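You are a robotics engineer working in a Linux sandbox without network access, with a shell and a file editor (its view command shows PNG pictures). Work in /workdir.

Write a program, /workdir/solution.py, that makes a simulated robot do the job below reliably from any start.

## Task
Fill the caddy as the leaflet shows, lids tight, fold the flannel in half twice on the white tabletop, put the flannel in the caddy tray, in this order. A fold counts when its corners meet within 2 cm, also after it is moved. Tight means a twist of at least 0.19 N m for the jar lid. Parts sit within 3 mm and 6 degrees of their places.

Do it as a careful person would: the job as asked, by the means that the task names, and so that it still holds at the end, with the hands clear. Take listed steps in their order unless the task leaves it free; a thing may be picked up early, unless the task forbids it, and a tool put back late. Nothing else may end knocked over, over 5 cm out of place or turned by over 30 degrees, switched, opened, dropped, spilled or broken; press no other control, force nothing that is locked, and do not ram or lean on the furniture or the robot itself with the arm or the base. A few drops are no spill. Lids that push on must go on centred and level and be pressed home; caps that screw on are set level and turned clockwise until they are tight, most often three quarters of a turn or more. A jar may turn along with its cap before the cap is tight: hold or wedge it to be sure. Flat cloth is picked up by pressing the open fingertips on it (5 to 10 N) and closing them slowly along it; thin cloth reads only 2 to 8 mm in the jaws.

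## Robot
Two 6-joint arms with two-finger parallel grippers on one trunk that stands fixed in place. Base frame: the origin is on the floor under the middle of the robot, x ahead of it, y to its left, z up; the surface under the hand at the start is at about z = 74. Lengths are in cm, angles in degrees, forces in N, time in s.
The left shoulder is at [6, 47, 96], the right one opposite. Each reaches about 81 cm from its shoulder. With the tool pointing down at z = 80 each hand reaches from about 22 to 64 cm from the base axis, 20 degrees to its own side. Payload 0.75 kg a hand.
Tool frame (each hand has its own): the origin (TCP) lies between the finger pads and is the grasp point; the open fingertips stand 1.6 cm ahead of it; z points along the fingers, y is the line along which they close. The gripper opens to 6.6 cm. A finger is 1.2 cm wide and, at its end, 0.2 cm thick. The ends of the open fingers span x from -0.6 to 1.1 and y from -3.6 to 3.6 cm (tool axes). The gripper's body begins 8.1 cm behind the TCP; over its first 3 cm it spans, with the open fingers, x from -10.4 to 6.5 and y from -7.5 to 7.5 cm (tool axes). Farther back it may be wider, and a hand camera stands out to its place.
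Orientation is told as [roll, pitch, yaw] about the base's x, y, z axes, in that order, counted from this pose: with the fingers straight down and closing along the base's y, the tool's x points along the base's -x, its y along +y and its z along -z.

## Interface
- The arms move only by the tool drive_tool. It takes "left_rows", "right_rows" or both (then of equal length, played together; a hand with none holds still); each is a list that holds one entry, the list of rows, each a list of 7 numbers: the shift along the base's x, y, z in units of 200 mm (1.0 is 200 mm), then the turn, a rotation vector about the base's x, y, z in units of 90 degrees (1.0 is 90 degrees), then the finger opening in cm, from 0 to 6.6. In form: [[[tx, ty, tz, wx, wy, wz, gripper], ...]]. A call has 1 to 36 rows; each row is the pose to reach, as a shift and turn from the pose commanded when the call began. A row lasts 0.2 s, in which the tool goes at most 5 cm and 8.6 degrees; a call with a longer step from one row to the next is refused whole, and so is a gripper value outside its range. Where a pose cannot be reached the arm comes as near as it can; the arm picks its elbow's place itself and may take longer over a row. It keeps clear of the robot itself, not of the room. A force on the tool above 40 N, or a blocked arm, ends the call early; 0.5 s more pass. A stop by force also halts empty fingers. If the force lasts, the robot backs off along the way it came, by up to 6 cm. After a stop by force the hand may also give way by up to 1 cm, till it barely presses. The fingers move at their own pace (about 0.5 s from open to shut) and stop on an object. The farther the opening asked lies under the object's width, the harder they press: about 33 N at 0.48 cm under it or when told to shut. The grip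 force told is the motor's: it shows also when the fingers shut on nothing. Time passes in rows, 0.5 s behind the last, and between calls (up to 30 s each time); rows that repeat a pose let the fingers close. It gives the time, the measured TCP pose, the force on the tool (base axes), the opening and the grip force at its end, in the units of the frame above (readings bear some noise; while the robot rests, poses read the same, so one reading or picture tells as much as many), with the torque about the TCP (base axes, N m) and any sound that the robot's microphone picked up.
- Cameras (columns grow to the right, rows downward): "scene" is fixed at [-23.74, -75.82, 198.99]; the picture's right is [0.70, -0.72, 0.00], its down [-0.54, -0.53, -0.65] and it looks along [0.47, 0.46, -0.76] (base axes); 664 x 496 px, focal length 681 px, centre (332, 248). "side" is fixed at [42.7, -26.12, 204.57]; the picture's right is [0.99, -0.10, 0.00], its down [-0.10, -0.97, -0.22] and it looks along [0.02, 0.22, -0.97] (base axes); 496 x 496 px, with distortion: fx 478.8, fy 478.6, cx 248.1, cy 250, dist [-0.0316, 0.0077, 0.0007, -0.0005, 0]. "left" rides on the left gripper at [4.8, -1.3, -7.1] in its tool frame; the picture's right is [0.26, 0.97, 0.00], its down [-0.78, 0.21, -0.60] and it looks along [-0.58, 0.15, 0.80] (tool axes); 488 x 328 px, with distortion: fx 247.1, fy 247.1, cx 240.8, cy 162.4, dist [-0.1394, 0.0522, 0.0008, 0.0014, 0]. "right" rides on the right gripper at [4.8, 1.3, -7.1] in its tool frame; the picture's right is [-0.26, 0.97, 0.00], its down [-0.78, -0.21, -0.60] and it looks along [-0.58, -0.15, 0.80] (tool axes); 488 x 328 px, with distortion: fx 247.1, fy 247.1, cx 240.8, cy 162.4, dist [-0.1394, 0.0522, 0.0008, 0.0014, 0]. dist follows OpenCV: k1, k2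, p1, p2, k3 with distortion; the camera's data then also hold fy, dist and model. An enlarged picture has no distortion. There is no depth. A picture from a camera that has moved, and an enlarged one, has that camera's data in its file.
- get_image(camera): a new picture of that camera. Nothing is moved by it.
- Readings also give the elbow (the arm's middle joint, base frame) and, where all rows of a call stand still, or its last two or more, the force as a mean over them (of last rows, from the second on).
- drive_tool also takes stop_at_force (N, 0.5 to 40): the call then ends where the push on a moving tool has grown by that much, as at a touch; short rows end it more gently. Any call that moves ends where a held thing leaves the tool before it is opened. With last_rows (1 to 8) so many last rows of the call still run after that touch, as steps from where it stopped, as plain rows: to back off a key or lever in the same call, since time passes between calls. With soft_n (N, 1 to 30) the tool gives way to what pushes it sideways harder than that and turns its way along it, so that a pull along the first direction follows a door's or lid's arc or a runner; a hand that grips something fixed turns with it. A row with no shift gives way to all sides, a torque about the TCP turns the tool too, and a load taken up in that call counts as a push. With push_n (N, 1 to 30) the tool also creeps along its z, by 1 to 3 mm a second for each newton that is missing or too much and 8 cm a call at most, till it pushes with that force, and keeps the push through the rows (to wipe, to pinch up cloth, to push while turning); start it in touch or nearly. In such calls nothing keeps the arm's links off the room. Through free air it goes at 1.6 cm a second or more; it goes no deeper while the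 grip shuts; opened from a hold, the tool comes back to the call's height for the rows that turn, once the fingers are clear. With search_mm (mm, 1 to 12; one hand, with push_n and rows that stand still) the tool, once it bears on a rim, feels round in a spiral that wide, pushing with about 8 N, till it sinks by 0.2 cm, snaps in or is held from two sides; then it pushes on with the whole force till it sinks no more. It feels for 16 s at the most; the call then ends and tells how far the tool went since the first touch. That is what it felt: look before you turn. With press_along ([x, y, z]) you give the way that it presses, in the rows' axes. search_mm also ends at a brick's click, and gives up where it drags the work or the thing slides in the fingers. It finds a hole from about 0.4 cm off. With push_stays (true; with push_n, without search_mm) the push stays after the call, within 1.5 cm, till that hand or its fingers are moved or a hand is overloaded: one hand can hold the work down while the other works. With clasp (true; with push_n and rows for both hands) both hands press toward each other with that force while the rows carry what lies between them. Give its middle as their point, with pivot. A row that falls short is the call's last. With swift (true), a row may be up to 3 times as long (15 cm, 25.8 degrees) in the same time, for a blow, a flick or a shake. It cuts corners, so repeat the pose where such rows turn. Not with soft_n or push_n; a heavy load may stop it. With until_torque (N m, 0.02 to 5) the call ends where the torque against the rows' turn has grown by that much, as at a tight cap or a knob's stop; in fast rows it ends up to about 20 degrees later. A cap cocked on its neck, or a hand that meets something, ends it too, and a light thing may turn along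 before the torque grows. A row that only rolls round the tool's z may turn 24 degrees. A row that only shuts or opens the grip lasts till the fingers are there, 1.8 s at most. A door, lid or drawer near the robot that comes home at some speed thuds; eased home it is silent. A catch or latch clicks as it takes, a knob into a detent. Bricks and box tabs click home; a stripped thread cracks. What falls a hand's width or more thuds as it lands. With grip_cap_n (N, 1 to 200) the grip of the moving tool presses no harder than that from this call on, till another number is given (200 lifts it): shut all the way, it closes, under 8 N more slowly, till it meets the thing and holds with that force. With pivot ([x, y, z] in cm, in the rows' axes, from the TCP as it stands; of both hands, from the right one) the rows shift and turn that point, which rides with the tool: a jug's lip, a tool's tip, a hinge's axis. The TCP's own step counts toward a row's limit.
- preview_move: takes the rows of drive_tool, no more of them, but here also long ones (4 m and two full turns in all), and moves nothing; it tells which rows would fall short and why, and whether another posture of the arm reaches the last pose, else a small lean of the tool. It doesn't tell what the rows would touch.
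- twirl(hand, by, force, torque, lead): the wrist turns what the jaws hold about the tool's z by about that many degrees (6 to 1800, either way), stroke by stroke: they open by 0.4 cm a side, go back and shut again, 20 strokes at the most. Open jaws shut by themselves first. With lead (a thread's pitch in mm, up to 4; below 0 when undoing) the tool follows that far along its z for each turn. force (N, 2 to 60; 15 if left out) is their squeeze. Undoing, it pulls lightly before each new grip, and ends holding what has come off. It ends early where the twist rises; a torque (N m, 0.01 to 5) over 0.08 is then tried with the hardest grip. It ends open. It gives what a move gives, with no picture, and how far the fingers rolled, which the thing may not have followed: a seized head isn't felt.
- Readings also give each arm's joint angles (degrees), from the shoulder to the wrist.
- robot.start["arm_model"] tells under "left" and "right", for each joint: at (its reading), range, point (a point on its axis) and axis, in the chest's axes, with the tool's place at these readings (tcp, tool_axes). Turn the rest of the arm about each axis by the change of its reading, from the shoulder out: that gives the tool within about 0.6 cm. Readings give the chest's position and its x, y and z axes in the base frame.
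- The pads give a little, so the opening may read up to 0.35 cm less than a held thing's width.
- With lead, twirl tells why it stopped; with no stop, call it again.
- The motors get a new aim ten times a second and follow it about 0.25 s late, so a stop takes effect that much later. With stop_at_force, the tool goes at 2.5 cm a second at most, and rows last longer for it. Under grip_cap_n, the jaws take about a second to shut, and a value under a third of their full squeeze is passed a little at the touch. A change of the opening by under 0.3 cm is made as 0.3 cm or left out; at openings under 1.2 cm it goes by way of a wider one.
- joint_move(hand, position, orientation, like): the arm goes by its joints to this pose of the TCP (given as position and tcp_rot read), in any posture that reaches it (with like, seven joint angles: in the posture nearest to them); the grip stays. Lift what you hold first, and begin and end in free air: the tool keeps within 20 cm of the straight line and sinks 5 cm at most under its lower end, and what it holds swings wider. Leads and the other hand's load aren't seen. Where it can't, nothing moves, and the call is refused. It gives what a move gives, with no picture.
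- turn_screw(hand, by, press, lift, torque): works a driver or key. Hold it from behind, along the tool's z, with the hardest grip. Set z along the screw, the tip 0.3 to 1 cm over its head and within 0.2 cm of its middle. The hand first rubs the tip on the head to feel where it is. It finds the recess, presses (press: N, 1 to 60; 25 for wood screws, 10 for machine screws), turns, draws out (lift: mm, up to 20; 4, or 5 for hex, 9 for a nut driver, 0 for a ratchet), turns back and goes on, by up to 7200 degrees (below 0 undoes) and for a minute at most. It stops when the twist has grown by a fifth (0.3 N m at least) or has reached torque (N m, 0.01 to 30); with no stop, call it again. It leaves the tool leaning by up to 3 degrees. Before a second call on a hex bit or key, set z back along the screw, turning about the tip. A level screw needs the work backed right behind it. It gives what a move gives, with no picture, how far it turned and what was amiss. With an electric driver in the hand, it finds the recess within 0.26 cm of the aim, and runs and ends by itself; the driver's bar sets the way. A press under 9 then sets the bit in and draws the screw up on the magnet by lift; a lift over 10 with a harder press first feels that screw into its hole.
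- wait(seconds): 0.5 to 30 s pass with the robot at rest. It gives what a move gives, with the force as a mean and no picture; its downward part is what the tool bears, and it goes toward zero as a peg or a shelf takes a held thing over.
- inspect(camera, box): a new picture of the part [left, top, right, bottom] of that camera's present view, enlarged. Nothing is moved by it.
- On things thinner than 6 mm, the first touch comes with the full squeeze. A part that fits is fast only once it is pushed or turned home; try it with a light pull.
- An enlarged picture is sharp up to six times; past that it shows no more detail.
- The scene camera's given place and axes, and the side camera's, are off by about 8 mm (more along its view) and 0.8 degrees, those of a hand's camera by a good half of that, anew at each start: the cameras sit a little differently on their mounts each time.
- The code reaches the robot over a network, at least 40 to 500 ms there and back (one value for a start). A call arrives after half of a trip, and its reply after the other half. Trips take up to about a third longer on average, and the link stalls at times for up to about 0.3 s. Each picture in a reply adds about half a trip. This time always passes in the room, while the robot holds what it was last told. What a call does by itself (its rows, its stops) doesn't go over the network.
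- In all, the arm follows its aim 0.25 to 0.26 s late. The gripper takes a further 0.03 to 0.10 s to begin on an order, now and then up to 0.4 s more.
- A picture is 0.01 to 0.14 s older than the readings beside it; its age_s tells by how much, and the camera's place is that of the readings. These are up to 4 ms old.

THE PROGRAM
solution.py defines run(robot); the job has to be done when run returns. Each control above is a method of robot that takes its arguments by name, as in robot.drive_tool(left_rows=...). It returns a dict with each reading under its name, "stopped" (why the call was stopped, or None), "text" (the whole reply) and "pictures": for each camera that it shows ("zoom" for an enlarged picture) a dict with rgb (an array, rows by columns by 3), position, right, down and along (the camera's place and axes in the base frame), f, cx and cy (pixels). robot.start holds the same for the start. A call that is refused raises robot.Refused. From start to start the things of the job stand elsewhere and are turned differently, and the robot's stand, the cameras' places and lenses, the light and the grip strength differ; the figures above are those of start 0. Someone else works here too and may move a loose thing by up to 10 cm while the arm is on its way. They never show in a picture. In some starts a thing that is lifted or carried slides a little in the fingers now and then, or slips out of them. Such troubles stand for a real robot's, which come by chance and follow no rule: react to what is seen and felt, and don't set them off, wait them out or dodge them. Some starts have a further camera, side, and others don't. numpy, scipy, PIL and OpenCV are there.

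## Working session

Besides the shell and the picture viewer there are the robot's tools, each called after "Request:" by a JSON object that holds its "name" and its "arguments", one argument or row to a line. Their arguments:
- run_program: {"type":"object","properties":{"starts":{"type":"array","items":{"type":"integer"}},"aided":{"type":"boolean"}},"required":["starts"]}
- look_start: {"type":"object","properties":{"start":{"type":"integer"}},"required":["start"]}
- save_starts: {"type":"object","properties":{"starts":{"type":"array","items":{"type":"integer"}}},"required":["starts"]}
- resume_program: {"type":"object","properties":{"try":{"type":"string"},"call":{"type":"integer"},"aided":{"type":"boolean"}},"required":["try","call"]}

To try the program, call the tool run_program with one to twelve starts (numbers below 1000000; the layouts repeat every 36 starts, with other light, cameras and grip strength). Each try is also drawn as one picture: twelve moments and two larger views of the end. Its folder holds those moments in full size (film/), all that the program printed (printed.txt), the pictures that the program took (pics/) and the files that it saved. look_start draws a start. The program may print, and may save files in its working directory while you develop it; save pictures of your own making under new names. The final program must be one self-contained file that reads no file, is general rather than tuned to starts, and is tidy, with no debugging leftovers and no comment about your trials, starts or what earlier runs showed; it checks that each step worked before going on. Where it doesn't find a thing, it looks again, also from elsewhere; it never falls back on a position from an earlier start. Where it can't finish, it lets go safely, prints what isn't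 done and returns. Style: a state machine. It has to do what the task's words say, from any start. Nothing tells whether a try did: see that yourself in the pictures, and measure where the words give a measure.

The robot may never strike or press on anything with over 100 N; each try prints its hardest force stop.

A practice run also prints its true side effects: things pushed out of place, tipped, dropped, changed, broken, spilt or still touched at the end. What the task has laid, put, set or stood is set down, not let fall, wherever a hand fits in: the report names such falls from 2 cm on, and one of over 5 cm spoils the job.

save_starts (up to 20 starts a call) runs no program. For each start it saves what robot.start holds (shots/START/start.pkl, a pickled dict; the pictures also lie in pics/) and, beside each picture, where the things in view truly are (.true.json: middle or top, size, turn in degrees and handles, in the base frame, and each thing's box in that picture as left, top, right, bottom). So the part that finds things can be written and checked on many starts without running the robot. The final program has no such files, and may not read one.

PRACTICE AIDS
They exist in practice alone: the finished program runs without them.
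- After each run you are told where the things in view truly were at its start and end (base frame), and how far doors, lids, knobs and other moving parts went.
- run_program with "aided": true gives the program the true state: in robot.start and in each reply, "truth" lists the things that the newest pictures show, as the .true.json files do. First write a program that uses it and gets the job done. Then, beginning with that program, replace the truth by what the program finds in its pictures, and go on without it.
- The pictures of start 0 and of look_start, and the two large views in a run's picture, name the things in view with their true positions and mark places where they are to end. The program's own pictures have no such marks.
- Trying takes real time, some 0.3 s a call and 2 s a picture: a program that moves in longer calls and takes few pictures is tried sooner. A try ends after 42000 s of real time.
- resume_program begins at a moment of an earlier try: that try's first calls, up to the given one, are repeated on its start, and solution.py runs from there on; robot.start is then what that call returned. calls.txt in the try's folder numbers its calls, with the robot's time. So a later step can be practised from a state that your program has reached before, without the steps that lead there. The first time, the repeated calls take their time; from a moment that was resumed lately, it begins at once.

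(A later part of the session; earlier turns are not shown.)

```bash
cd /workdir && cat src/72_touch.py src/77_stowing.py src/90_job.py
```

```text
# ---------------------------------------------------------------- fingertips on cloth

def fingertips_at(rotation, point):
    return frame(rotation, point - rotation @ TIP)


def resting_at(rotation, point):
    """The hand's pose with the lower edge of its fingertips on the point's level."""
    return fingertips_at(rotation, point + 0.6 * abs(rotation[2, 0]) * UP)


def lay_track(rotation, end, way, knots, counts):
    """Poses that lay hanging cloth along a way, so many from each knot (distance before the end, height, lean) on."""
    steps = np.vstack([np.linspace(a, b, count, endpoint=False) for a, b, count in zip(knots, knots[1:], counts)])
    return [fingertips_at(turn(np.cross(-way, UP) * math.radians(lean)) @ rotation, end - before * way + height * UP)
            for before, height, lean in (*steps, knots[-1])]


class Toucher:
    """Finds the flannel, and lands on it, drags, pinches and lays it."""

    MARGINS = ((36, 1.5), (30, 0.8), (20, 0.3))

    def __init__(self, rig, eyes, bench, scout):
        self.rig, self.eyes, self.bench, self.scout = rig, eyes, bench, scout
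        self.rumpled = None

    def border_from_above(self, places, level):
        points = [np.zeros((0, 3))]
        for x, y in places:
            arms = self.rig.arms if y > -6 else self.rig.arms[::-1]
            view = self.scout.overlook(arms[0], x, y, 30.0) or self.scout.overlook(arms[1], x, y, 30.0)
            if view:
                points.append(cloth_border(view, level))
        return np.vstack(points)

    def find(self, expected, level=TABLE_Z + 0.2):
        """The flannel's outline; it is looked for where it is expected, then all over the table."""
        guess, seen = expected, 0.0
        for attempt in range(4):
            (x, y), reach = guess.middle[:2], np.ptp(guess.corners[:, 0]) / 2
            places = [(x - 1, y)] if reach < 10 and not attempt else [(x - 0.7 * reach, y), (x + 0.55 * reach, y)]
            points = self.border_from_above(places, level)
            if len(points) < 60 or attempt == 2:
                points = self.border_from_above([(30, 12), (43, 12), (55, 12), (40, 38), (42, -22)], level)
            if len(points) >= 60:
                corners, seen = fit_sides(box_around(points, expected.forward), points)
                guess = Outline(corners)
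                spy_outline(self, guess, seen, points)  #dbg
                if seen.min() > 0.45 and guess.sides.min() > 0.4 * SHEET:
                    return guess
        raise Trouble("the flannel's outline is not in sight")

    def look_down(self, arm, outline, side):
        """The outline, corrected by what the hand's own camera shows around one side."""
        corners, seen = fit_sides(outline.corners, cloth_border(self.eyes.look(arm.side), outline.corners[0, 2]))
        dbg('DOWN', arm.side, seen, length(corners - outline.corners))  #dbg
        if min(seen[side - 1], seen[side], seen[side - 3]) < 0.06:
            raise Trouble("the flannel is not where it was")
        return Outline(corners)

    def first_fit(self, options, demands, purpose, margins=MARGINS):
        """The first option with room for the hands and the cloth; demands(option) gives their poses and points."""
        obstacles, to_caddy = self.bench.obstacles(), inverse(self.eyes.caddy)
        for elbow, gap in margins:
            for option in options:
                poses, cloth = demands(option)
                if (all((np.abs(carry(to_caddy, point)[:2]) - CADDY_HALF).max() > gap / 2 for point in cloth)
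                        and all(arm.reaches(pose, elbow, 100.0) for arm in poses for pose in poses[arm])
                        and all(hand_gap(carry(inverse(pose), obstacles), 6.0) > gap
                                and self.bench.room_gap(pose) > -4 * (pose[0, 3] > 45)
                                for arm in poses for pose in poses[arm])):
                    return option
        raise Trouble(f"there is no room to {purpose}")

    def come_over(self, goals, grip=None):
        """Bring the hands to poses above the flannel, passing over the caddy's things."""
        rig = self.rig
        if len(goals) == 1:
            self.scout.park(rig.other(*goals))
        low = {arm: shifted(arm.pose, (Scout.TRAVEL_Z - arm.place[2]) * UP) for arm in goals
               if arm.place[2] < Scout.TRAVEL_Z - 1}
        if low:
            rig.move_all(low)
        rig.move_all({arm: shifted(pose, max(Scout.TRAVEL_Z - pose[2, 3], 0) * UP) for arm, pose in goals.items()},
                     4.0, grip)

    def land(self, places, width, force, pulls=None):
        """Set the open fingertips down at their places ({arm: (rotation, point)}) and bear on them.

        Returns the commands that keep up the force, and the points touched.
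        """
        rig = self.rig
        poses = {arm: resting_at(*place) for arm, place in places.items()}
        rig.move_all({arm: shifted(pose, 2.5 * UP) for arm, pose in poses.items()}, grip=width)
        rig.move_all({arm: shifted(pose, 0.9 * UP) for arm, pose in poses.items()}, 1.0)
        for height in (0.8, 0.7, 0.6):
            if max(length((arm.place - pose[:3, 3])[:2]) for arm, pose in poses.items()) > 0.07:
                rig.follow({arm: arm.line(shifted(pose, height * UP), 1.0, least=3) for arm, pose in poses.items()})
        paths = {arm: arm.line(pose, 0.3, least=3) for arm, pose in poses.items()}
        down = {arm: arm.commands(path) for arm, path in paths.items()}
        self.play({arm: rows + [arm.pressing(rows[-1], f) for f in (2, 4, 5)] for arm, rows in down.items()})
        touched, commands = {}, {}
        for arm, (rotation, point) in places.items():
            point = at_height(point, arm.lowest)
            touched[arm] = point + (pulls[arm] if pulls else 0)
            here, there = (arm.joints_for(resting_at(rotation, p)) for p in (point, touched[arm]))
            middle, half = arm.slack(here)
            base = here + middle + half * np.sign(paths[arm][-1] - paths[arm][0])
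            commands[arm] = [arm.pressing(base + (there - here) * part, f)
                             for part, f in ((0.5, 5), (1, 5), (1, (5 + force) / 2), (1, force))]
        self.play(commands)
        return {arm: rows[-1] for arm, rows in commands.items()}, touched

    def play(self, commands, grips=None):
        stop = self.rig.play(commands, grips)
        if stop:
            raise Trouble(stop)

    def shut(self, hold, rows=2):
        """Close the fingers slowly, each step taking that many rows, while the arms keep their commands."""
        for _ in range(4):
            widths = {arm: np.append(np.repeat(np.arange(min(arm.grip, arm.width + 0.1) - 0.33, 0.2, -0.33), rows),
                                     [0.0] * 3) for arm in hold}
            count = max(len(some) for some in widths.values())
            if not self.rig.play({arm: [hold[arm]] * count for arm in hold}, widths):
                return

    def rise(self, hold, height):
        """Ease the force off and lift the hands straight up."""
        paths = {arm: arm.commands(arm.line(shifted(arm.pose, (height + 0.1) * UP), max(0.4, height / 4), least=3))
                 for arm in hold}
        self.play({arm: list(np.linspace(hold[arm], path[0], 4)[1:-1]) + path for arm, path in paths.items()})

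    def drag(self, outline, goal, hands, width, stretch=0.0):
        """Slide the flannel to a goal; hands: {arm: (x, y, yaw, lean)} in the flannel's own axes."""
        begin, end = table_values(outline.pose), table_values(goal.pose)
        end[2] = begin[2] + math.degrees(wrap(math.radians(end[2] - begin[2])))

        def track(arm, option, count, level=outline.corners[0, 2]):
            (x, y, yaw, lean), (twist, more, share) = hands[arm], option
            rotation = hand_rotation(math.radians(yaw + twist), math.radians(lean + more))
            return [table_pose(*(begin + (end - begin) * part))
                    @ resting_at(rotation, np.array([x, share * y + np.sign(y) * stretch * part, level - TABLE_Z]))
                    for part in np.linspace(0, 1, count)]

        options = sorted(itertools.product((0, -45, 45, -90, 90), (0, 10, 20, 30), (1.0, 0.65)),
                         key=lambda option: abs(option[0]) / 30 + option[1] / 10 + 6 * (1 - option[2]))
        chosen = {arm: self.first_fit(options, lambda option: ({arm: track(arm, option, 5)}, []), "drag the flannel")
                  for arm in hands}
        dbg('DRAG', begin, end, list(chosen.values()))  #dbg
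        first = {arm: track(arm, option, 1)[0] for arm, option in chosen.items()}
        self.come_over(first, width)
        _, touched = self.land({arm: (pose[:3, :3], at_height(carry(pose, TIP), outline.corners[0, 2]))
                                for arm, pose in first.items()}, width, 5.0)
        count = 8 + int(length(end[:2] - begin[:2]) / 1.5 + abs(end[2] - begin[2]) / 7)
        commands = {arm: [arm.pressing(command, 4.5) for command in
                          arm.commands([arm.joints_for(pose) for pose in track(arm, option, count, touched[arm][2])])]
                    for arm, option in chosen.items()}
        self.play(commands)
        self.rise({arm: rows[-1] for arm, rows in commands.items()}, 4.0)

    def lay(self, tracks, way):
        """Lay what hangs from the hands along their tracks, open the fingers and lift them off."""
        rig = self.rig
        rig.move_all({arm: shifted(track[0], 3 * UP) for arm, track in tracks.items()}, 1.5)
        rig.follow({arm: arm.line(track[0], 1.5) + [arm.joints_for(pose) for pose in track]
                    for arm, track in tracks.items()})
        widths = [1, 2, 3, 4, 5, 6, 6]
        rig.play({arm: arm.commands([arm.joints_for(shifted(track[-1], width * (0.1 * UP + 0.35 * way)))
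                                     for width in widths]) for arm, track in tracks.items()},
                 dict.fromkeys(tracks, widths))
        rig.move_all({arm: shifted(arm.pose, 7 * UP + 1.5 * way) for arm in tracks}, 1.5)

    def put_down(self):
        """Lower cloth that is still in the fingers onto what lies below, and let go."""
        holding = [arm for arm in self.rig.arms if arm.grip < 0.5]
        if holding:
            over_caddy = min((np.abs(carry(inverse(self.eyes.caddy), arm.tip)[:2]) - CADDY_HALF).max()
                             for arm in holding) < 8
            drop = max(min(arm.tip[2] for arm in holding) - TABLE_Z - (4.0 if over_caddy else 1.0), 0)
            self.rig.play({arm: arm.commands(arm.line(shifted(arm.pose, -drop * UP), 1.2)) for arm in holding},
                          stop_at_force=15)
            self.rig.play({arm: [arm.q + arm.lag] * 5 for arm in holding}, dict.fromkeys(holding, [1, 2, 3, 4, 5]))
# ---------------------------------------------------------------- putting the flannel into the tray

class Stower(Folder):
    """Slips one finger under the packet's fold, and carries it hanging into the tray."""

    JAWS = 5.0
    DEPTH = 5.0

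    def scoop_pose(self, packet, depth, height=0.0, width=JAWS + 0.3):
        """The hand lies low, its lower fingertip that deep under the packet's fold."""
        way = packet.inward(NEAR)
        rotation = hand_rotation(heading(way) + math.pi / 2, math.radians(58), heading(way))
        upper = rotation[:, 1] * np.sign(rotation[2, 1])
        return fingertips_at(rotation, packet.spot(NEAR, depth) + height * UP + width / 2 * upper)

    def packet_place(self):
        """Where the packet is to lie for the right hand to get under it."""
        options = [Outline.placed(x, y, yaw, HALF_SHEET, HALF_SHEET)
                   for y in self.LINES + 2 for x, yaw in ((49, 5), (49, 15), (48, 25))]
        return self.first_fit(options, lambda packet: (
            {self.rig.right: [self.scoop_pose(packet, depth) for depth in (-2, self.DEPTH + 1)]}, packet.border),
            "take up the flannel")

    def slide_packet(self, packet, goal):
        self.drag(packet, goal, {self.rig.left: (-1, 0, -45, 12)}, Arm.OPEN)

    def scoop(self, packet):
        """Slide the lower finger along the table under the fold; returns how much of the packet lies beyond it."""
        rig, arm = self.rig, self.rig.right
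        way = packet.inward(NEAR)
        self.scout.travel(arm, frame(hand_rotation(heading(way) + 0.9), packet.spot(NEAR, -6) - 4 * ASIDE + 22 * UP))
        rig.move(arm, self.scoop_pose(packet, -1.5, 8.0), self.scoop_pose(packet, -1.5, 1.2), grip=self.JAWS)
        rig.follow({arm: arm.line(self.scoop_pose(packet, -1.5, 0.6), 1.0, least=3)})
        rig.press(arm, self.scoop_pose(packet, -1.5, -0.1), 4.0, 0.3)
        level, depths = arm.lowest - TABLE_Z, np.linspace(-1.5, self.DEPTH, 16)
        commands = arm.commands([arm.joints_for(self.scoop_pose(packet, depth, level + 0.1 * max(depth - 1, 0)))
                                 for depth in depths])
        self.play({arm: [arm.pressing(command, 2.0 * (depth < 1.5)) for command, depth in zip(commands, depths)]})
        widths = np.linspace(self.JAWS, 0, 9)[1:]
        commands = arm.commands([arm.joints_for(self.scoop_pose(packet, self.DEPTH, level + 2.5 - 0.42 * width, width))
                                 for width in widths])
        if rig.play({arm: commands + commands[-1:] * 2}, {arm: widths}):
            self.shut({arm: commands[-1]})
        dbg('SCOOP', level, arm.width)  #dbg
        self.check_layers(4, arm)
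        return HALF_SHEET - self.DEPTH + 1.0

    def take_up(self, packet):
        """Lift the packet till it hangs; returns how far it hangs below the fingertips."""
        arm, way = self.rig.right, packet.inward(NEAR)
        self.scout.park(self.rig.left)
        hang = self.scoop(packet)
        tip, rotation = arm.tip, hand_rotation(heading(way) + math.pi / 2, math.radians(10), heading(way))
        options = [fingertips_at(rotation, at_height(tip, TABLE_Z + hang + 7) - 11 * way - aside * ASIDE)
                   for aside in range(6, 24, 3)]
        high = self.first_fit(options, lambda pose: ({arm: [pose]}, []), "lift the flannel")
        self.rig.move(arm, shifted(arm.pose, 3 * UP - 1.5 * way), high, pace=1.5)
        self.check_layers(4, arm)
        return hang

    def tray_track(self, hang):
        """The way along which the packet is drawn into the tray, and the hand's poses."""
        arm, caddy = self.rig.right, self.eyes.caddy
        tray = carry(caddy, [*TRAY_MIDDLE, CADDY_FLOOR + 0.2])

        def track(option):
            way, quarter, lean, outward = option
            rotation = (turn(np.cross(toward(arm.bearing(tray)), UP) * math.radians(outward))
                        @ hand_rotation(heading(way) + quarter * math.pi / 2))
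            knots = [(hang + 5, hang + 2.5, lean), (hang + 3, hang, lean), (hang - 2, hang - 3.5, lean), (3, 4, 10),
                     (1, 0.8, 10), (0, 0.8, 10)]
            return lay_track(rotation, tray + (hang - 7.6) * way, way, knots, (3, 6, 6, 4, 1))

        def effort(option):
            roll = abs(arm.joints_for(track(option)[-1])[5] - arm.q[5])
            return option[2] / 10 + option[3] / 6 + roll / 3 + 2 * abs(option[0] @ caddy[:3, 1]) - 1.5 * option[1]

        options = itertools.product((caddy[:3, 0], -caddy[:3, 0], -caddy[:3, 1]), (1, -1), (10, 22), (0, 8, 16, 24))
        option = self.first_fit(sorted(options, key=effort), lambda option: (
            {arm: track(option)[::-3] + [track(option)[0], shifted(track(option)[-1], 2.1 * option[0] + 0.6 * UP)]}, []),
            "lay the flannel into the tray", self.MARGINS[1:])
        dbg('TRAY', option[0] @ caddy[:3, :2], option[1:])  #dbg
        return option[0], track(option)

    def look_past_cloth(self):
        view = self.eyes.look("right")
        view.clear[cv2.dilate((view.material("purple") > 0.5).astype(np.uint8), np.ones((9, 9), np.uint8)) > 0] = 0
        return view

    def stow(self, packet):
        """Carry the packet into the tray, wherever the caddy now stands. Returns where it should lie."""
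        arm = self.rig.right
        hang = self.take_up(packet)
        for _ in range(3):
            way, track = self.tray_track(hang)
            above = shifted(track[len(track) // 2], (Scout.TRAVEL_Z + hang - track[len(track) // 2][2, 3]) * UP)
            self.scout.travel(arm, above, above[2, 3], pace=2.5)
            self.check_layers(4, arm)
            fit = self.scout.caddy_view(self.look_past_cloth(), 4.0)
            if fit:
                self.eyes.caddy = table_pose(*table_values(fit.pose))
                way, track = self.tray_track(hang)
                self.rig.move(arm, shifted(track[0], (above[2, 3] - track[0][2, 3]) * UP), pace=2.5)
                self.lay({arm: track}, way)
                x, y, _ = carry(self.eyes.caddy, [*TRAY_MIDDLE, 0.0])
                return Outline.placed(x, y, math.degrees(heading(-way)), HALF_SHEET, HALF_SHEET)
            self.scout.find_caddy(self.look_past_cloth)
        raise Trouble("the caddy is not where it was")
# ---------------------------------------------------------------- the job

class Job:
    """The state machine: each state does one step, checks it and returns the next state."""

    TRIES = 4

    def __init__(self, robot):
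        self.robot = robot
        self.rig = Rig(robot)
        self.eyes = Eyes(self.rig)
        self.bench = Bench(self.eyes)
        self.scout = Scout(self.rig, self.eyes, self.bench)
        self.fitter = Fitter(self.rig, self.eyes, self.bench, self.scout)
        self.folder = Stower(self.rig, self.eyes, self.bench, self.scout)
        self.flannel = Outline.placed(47.0, 7.0, 0.0, SHEET, SHEET)
        self.folds = 0
        self.drags = 0
        self.calibrated = False
        self.to_do = list(PARTS)
        self.troubles = 0

    def run(self):
        state = self.choose
        while state:
            try:
                state = state()
            except (Trouble, self.robot.Refused) as trouble:
                print(f"{state.__name__}: {trouble}")
                report_trouble(self, state, trouble)  #dbg
                self.troubles += 1
                state = self.recover if self.troubles < self.TRIES else self.give_up

    def choose(self):
        if not self.calibrated:
            return self.calibrate
        if not self.to_do:
            return self.smooth if self.folder.rumpled else self.view_flannel
        part = self.to_do[0]
        if part in self.bench.seated:
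            return self.secure
        if part not in self.bench.loose:
            return self.survey
        in_reach = self.fitter.plan(self.rig.right, part, self.bench.loose[part]).score > 0.7
        return self.seat if in_reach else self.hand_over

    def calibrate(self):
        self.scout.calibrate()
        self.calibrated, self.troubles = True, 0
        return self.choose

    def survey(self):
        self.scout.survey([part for part in self.to_do if part not in self.bench.loose])
        return self.choose

    def hand_over(self):
        """The left hand stands the next part where the right one can take it."""
        arm, part = self.rig.left, self.to_do[0]
        self.scout.locate(arm, part)
        spot, plan = self.fitter.staging(part)
        self.fitter.pick(arm, part, plan)
        self.fitter.set_down(arm, part, spot, plan)
        return self.seat

    def seat(self):
        arm, part = self.rig.right, self.to_do[0]
        self.scout.locate(arm, part)
        plan = self.fitter.plan(arm, part, self.bench.loose[part])
        if plan.score < -0.3:
            raise Trouble(f"the right hand cannot take the {part.name} to its seat")
        self.fitter.pick(arm, part, plan)
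        self.fitter.insert(arm, part, plan)
        return self.secure

    def secure(self):
        """Tighten the part if it is a lid or cap, and see that it sits right."""
        part = self.to_do[0]
        if part is LID:
            self.fitter.tighten_lid()
        elif part is CAP:
            self.fitter.press_cap()
        else:
            self.scout.travel(self.rig.right, shifted(self.fitter.on_top, 2.5 * UP), self.fitter.on_top[2, 3] + 2.0)
        if not self.fitter.is_seated(part):
            raise Trouble(f"the {part.name} does not sit right")
        tell(self.robot, self.eyes, NAME[part])  #dbg
        self.to_do.pop(0)
        self.troubles = 0
        return self.choose

    def view_flannel(self):
        """See how the flannel lies; that tells what is to be done with it next."""
        expected = self.flannel
        level = TABLE_Z + 0.1 + 0.1 * expected.folds + CADDY_FLOOR * self.in_tray(expected)
        self.flannel = self.folder.find(expected, level)
        if self.flannel.folds < expected.folds or self.in_tray(expected) > self.in_tray(self.flannel):
            raise Trouble("the flannel does not lie as it was laid")
        if self.flannel.folds > self.folds:
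            self.troubles = self.drags = 0
        self.folds = self.flannel.folds
        if self.folds == 2 and self.in_tray(self.flannel):
            return self.finish
        return (self.fold_once, self.fold_twice, self.stow)[self.folds]

    def in_tray(self, outline):
        return bool(np.abs(carry(inverse(self.eyes.caddy), outline.corners)[:, :2] - TRAY_MIDDLE).max() < TRAY_HALF + 0.3)

    def in_place(self, goal, drag):
        """Whether the flannel lies at the goal; if not, it is dragged there and has to be viewed again."""
        if self.drags and self.flannel.lies_as(goal, 1.5 * self.drags, 4.0 * self.drags):
            return True
        if self.drags == self.TRIES:
            raise Trouble("the flannel does not follow the fingers")
        self.drags += 1
        drag(self.flannel, goal)
        self.flannel = goal
        return False

    def fold_once(self):
        if self.in_place(self.folder.sheet_place(), self.folder.spread):
            self.flannel = self.folder.fold_sheet(self.flannel)
        return self.view_flannel

    def fold_twice(self):
        if self.in_place(self.folder.strip_place(), self.folder.turn_strip):
            self.flannel = self.folder.fold_strip(self.flannel)
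        return self.view_flannel

    def smooth(self):
        self.folder.smooth()
        return self.view_flannel

    def stow(self):
        if self.in_place(self.folder.packet_place(), self.folder.slide_packet):
            self.flannel = self.folder.stow(self.flannel)
        return self.view_flannel

    def recover(self):
        """Empty the hands and lift them; what was being handled has to be looked for anew."""
        self.fitter.put_back() if self.to_do else self.folder.put_down()
        self.lift_hands()
        if self.to_do:
            self.bench.loose.pop(self.to_do[0], None)
        return self.choose

    def lift_hands(self):
        for arm in self.rig.arms:
            if arm.place[2] < Scout.TRAVEL_Z:
                self.rig.set_grip(arm, min(arm.width + 1.0, Arm.OPEN))
                self.rig.move(arm, shifted(arm.pose, (Scout.TRAVEL_Z - arm.place[2]) * UP), pace=1.5)

    def give_up(self):
        for step in (self.fitter.put_back, self.lift_hands):
            try:
                step()
            except (Trouble, self.robot.Refused) as trouble:
                print(f"while letting go: {trouble}")
        print("not done: " + ", ".join(part.name for part in self.to_do))

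    def finish(self):
        self.lift_hands()
        print("done")


def run(robot):
    Job(robot).run()
```

```bash
cd /workdir; cat dev/tq13.py
```

```text
h RUN 'pattern' summarises debug.txt
import sys; sys.path.insert(0,'/workdir/dev')
from mock import *
S=module(); S.spy_fold=lambda *a:None; S.zoom=lambda *a:None
for k in range(int(sys.argv[1])):
    m=Mock(S); J=S.Job(m); J.eyes.caddy=S.table_pose(46.9,-31,70); F=J.folder; F.check_layers=lambda *a:None; F.holds_ridge=lambda a:True; F.look_down=lambda arm,o,side:o
    print(S.patch(F,k)); b=F.strip_place(); F.turn_strip(S.Outline.placed(35.7,1,0,14.85,29.7),b); low=[9]; drv=m.drive_tool
    def d(**kw):
        r=drv(**kw); low[0]=min(low[0],min(S.carry(P,PTS)[:,2].min() for P in m.P.values())-74); return r
    m.drive_tool=d; F.fold_strip(b); print(b.middle,'lowest body',low)
```

```bash
cd /workdir && ls dev | tr '\n' ' '; echo; cat dev/mk2.sh; cat dev/show.py; grep -n "def resumed_job" -A22 dev/*.py | head -60
```

```text
calib0.py calls.py cl0.py cl1.py cl10.py cl11.py cl12.py cl13.py cl14.py cl15.py cl16.py cl17.py cl18.py cl19.py cl2.py cl3.py cl4.py cl5.py cl6.py cl7.py cl8.py cl9.py common.py cs.sh dr.sh dry.py exp1.py exp10.py exp11.py exp12.py exp13.py exp14.py exp15.py exp16.py exp17.py exp18.py exp19.py exp2.py exp20.py exp21.py exp22.py exp23.py exp24.py exp25.py exp26.py exp27.py exp28.py exp29.py exp3.py exp30.py exp31.py exp32.py exp33.py exp34.py exp35.py exp36.py exp37.py exp38.py exp39.py exp4.py exp40.py exp41.py exp42.py exp43.py exp44.py exp45.py exp46.py exp47.py exp48.py exp49.py exp5.py exp50.py exp51.py exp52.py exp53.py exp54.py exp55.py exp56.py exp57.py exp58.py exp59.py exp6.py exp60.py exp61.py exp62.py exp63.py exp64.py exp65.py exp66.py exp67.py exp68.py exp69.py exp7.py exp70.py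 exp71.py exp72.py exp8.py exp9.py exp_base.py f2.py f3.py grid.sh harness.py kin0.py lay.py lib.py mk.sh mk2.sh mock.py mont.py pm.sh pnp0.py rect.py roll.py row.sh show.py sum.sh t1.py t10.py t2.py t3.py t4.py t5.py t6.py t7.py t8.py t9.py tail.py tf.py tf2.py tp.py tq.py tq10.py tq11.py tq12.py tq13.py tq14.py tq15.py tq2.py tq3.py tq4.py tq5.py tq6.py tq7.py tq8.py tq9.py tr2.py tr3.py trace.py ts.py 
#!/bin/bash
cd /workdir; rm -f cache/count; cat src/*.py dev/harness.py dev/calib0.py dev/show.py "$@" > solution.py; python3 -m py_compile solution.py && echo ok
_shown=[0]
def show(name,view,part,pose):
    im=(np.clip(view.image,0,1.1)**.8/1.08*255).astype(np.uint8)[:,:,::-1].copy()
    e=part.edges(view,pose) if part else caddy_edges(view,pose); uv=view.project(carry(pose,e.points)); c=sample(view.clear,uv)
    for p,k in zip(uv,c):
        if k>.5: cv2.circle(im,tuple(int(round(x)) for x in p),1,(0,0,255) if part is not SIEVE else (0,255,0),-1)
    _shown[0]+=1; n='%03d_%s_%s'%(_shown[0],name,part.name if part else ''); cv2.imwrite(n+'.jpg',im)
    d=dict(vars(view)); d['maps']={}; d['image']=d['image'].astype(np.float16); d.pop('features'); d['clear']=d['clear'].astype(np.uint8); _pk.dump((d,pose),open(n+'.pk','wb'))
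NAME={JAR:'soaking jar',SIEVE:'ring sieve',LID:'jar lid',BOTTLE:'silver wash bottle',CAP:'bottle cap',LOUPE:'eye loupe',BRUSH:'ring brush'}
def tell(robot,eyes,*names):
    T=robot.truth
    if 'caddy' not in T: return
    c=T['caddy']; M=inverse(table_pose(*c['centre'][:2],c['yaw']))
    for n in names:
        t=T.get(n)
        if t: dbg('TRUE',n,carry(M,t['centre']),t['centre'],t.get('tilt'),t.get('foot_top_z'))
def spin(robot):
    T=robot.truth
    return ((T['soaking jar']['yaw']-T['jar lid']['yaw'])%360,T['jar lid']['yaw']) if 'jar lid' in T and 'soaking jar' in T else ''
def report_trouble(job,state,trouble):
    dbg(''); dbg('TROUBLE',job.robot.n,state.__name__,trouble,[(a.place,a.width) for a in job.rig.arms])
    if job.eyes.caddy is not None:
        for c in ('left','right','scene'): show('trouble',job.eyes.look(c),None,job.eyes.caddy)
    if job.to_do and job.to_do[0] in NAME: tell(job.robot,job.eyes,NAME[job.to_do[0]])
def jpg(name,view): cv2.imwrite(name+'.jpg',(np.clip(view.image,0,1.1)**.8/1.08*255).astype(np.uint8)[:,:,::-1])
def spy_outline(me,o,seen,points):
    robot=me.rig.robot; T=getattr(robot,'truth',{}).get('flannel'); s=''
    if T:
        C=np.array(T['own_corners']); D=length(C[:,None]-C); s='true '+('gaps %s'%np.sort(D[np.triu_indices(4,1)])[:2].round(1) if o.folds==1 else 'spread %.2f %s'%(D.max(),((C-C[1])@o.pose[:3,:2])[[2,0,3]].round(1).ravel()) if o.folds==2 else '')
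    dbg('SEEN',robot.n,o.folds,table_values(o.pose).round(1),o.sides.round(1),seen.round(1),s)
def spy_fold(me,label,seen=None,across=None):
    robot=me.rig.robot; L,R=me.rig.arms
    if 'flannel' not in getattr(robot,'truth',{}):
        if label in('L','T','b','hang'): dbg('F2',label,L.width,R.width)
        return
    if label!='land': me.eyes.look('scene')
    C=np.array(robot.truth['flannel']['own_corners'])
    if label=='begin':
        i=np.argsort(C[:,0]); me._o=o=[*sorted(i[:2],key=lambda k:-C[k,2]),*sorted(i[2:],key=lambda k:-C[k,2])]; me._T=C; me._M=np.array(robot.truth['flannel']['centre']); _dbg.write('\nF2 d %.2f'%((C[o[0]]+C[o[2]]-C[o[1]]-C[o[3]])[0]/2)); return
    o=me._o; D=(C-C.mean(0))[o]; f=lambda v:' '.join('%.1f'%x for x in v)
    if label=='land':
        fw=np.cross(UP,across); m=me._T.mean(0); mid=2*me._M-m; p=mid+(m-mid)*3/14.85; s='land %.2f len %.1f'%((L.tip-p)@fw,seen.sides[NEAR])
    elif label=='hang': me._H=D; s='hang z %s y %s'%(f(D[:,2]),f(D[:,1]))
    elif label=='end': s='END %.2f x %s y %s sh %.1f\n'%(length(C[:,None]-C).max(),f(D[:,0]),f(D[:,1]),(D[:,0]+me._H[:,2])@[-1,0,1,0])
    else: s='%s %.2f u %s'%(label,R.width if label=='b' else L.width,f((C-me._T)[o,0][[0,2]]))
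    _dbg.write(' | '+s); _dbg.flush()
def spy_lay(*a): pass
dev/calib0.py:16:def resumed_job(raw,run):
dev/calib0.py-17-    robot=Logged(raw); now=robot.start; robot.start=_pk.load(open('/workdir/runs/%s/log.pkl'%run,'rb'))[3]
dev/calib0.py-18-    for c,p in robot.start['pictures'].items(): p['rgb']=cv2.imread('/workdir/runs/%s/pics/000_%s.png'%(run,c))[:,:,::-1]
dev/calib0.py-19-    job=Job(robot); cached_calibration(robot,job.rig,job.eyes,job.scout); job.calibrated=True
dev/calib0.py-20-    for a in job.rig.arms: a.read(now); a.lag=a.slack(a.q)[0]; a.grip=min(a.width,6.6)
dev/calib0.py-21-    return robot,job
```

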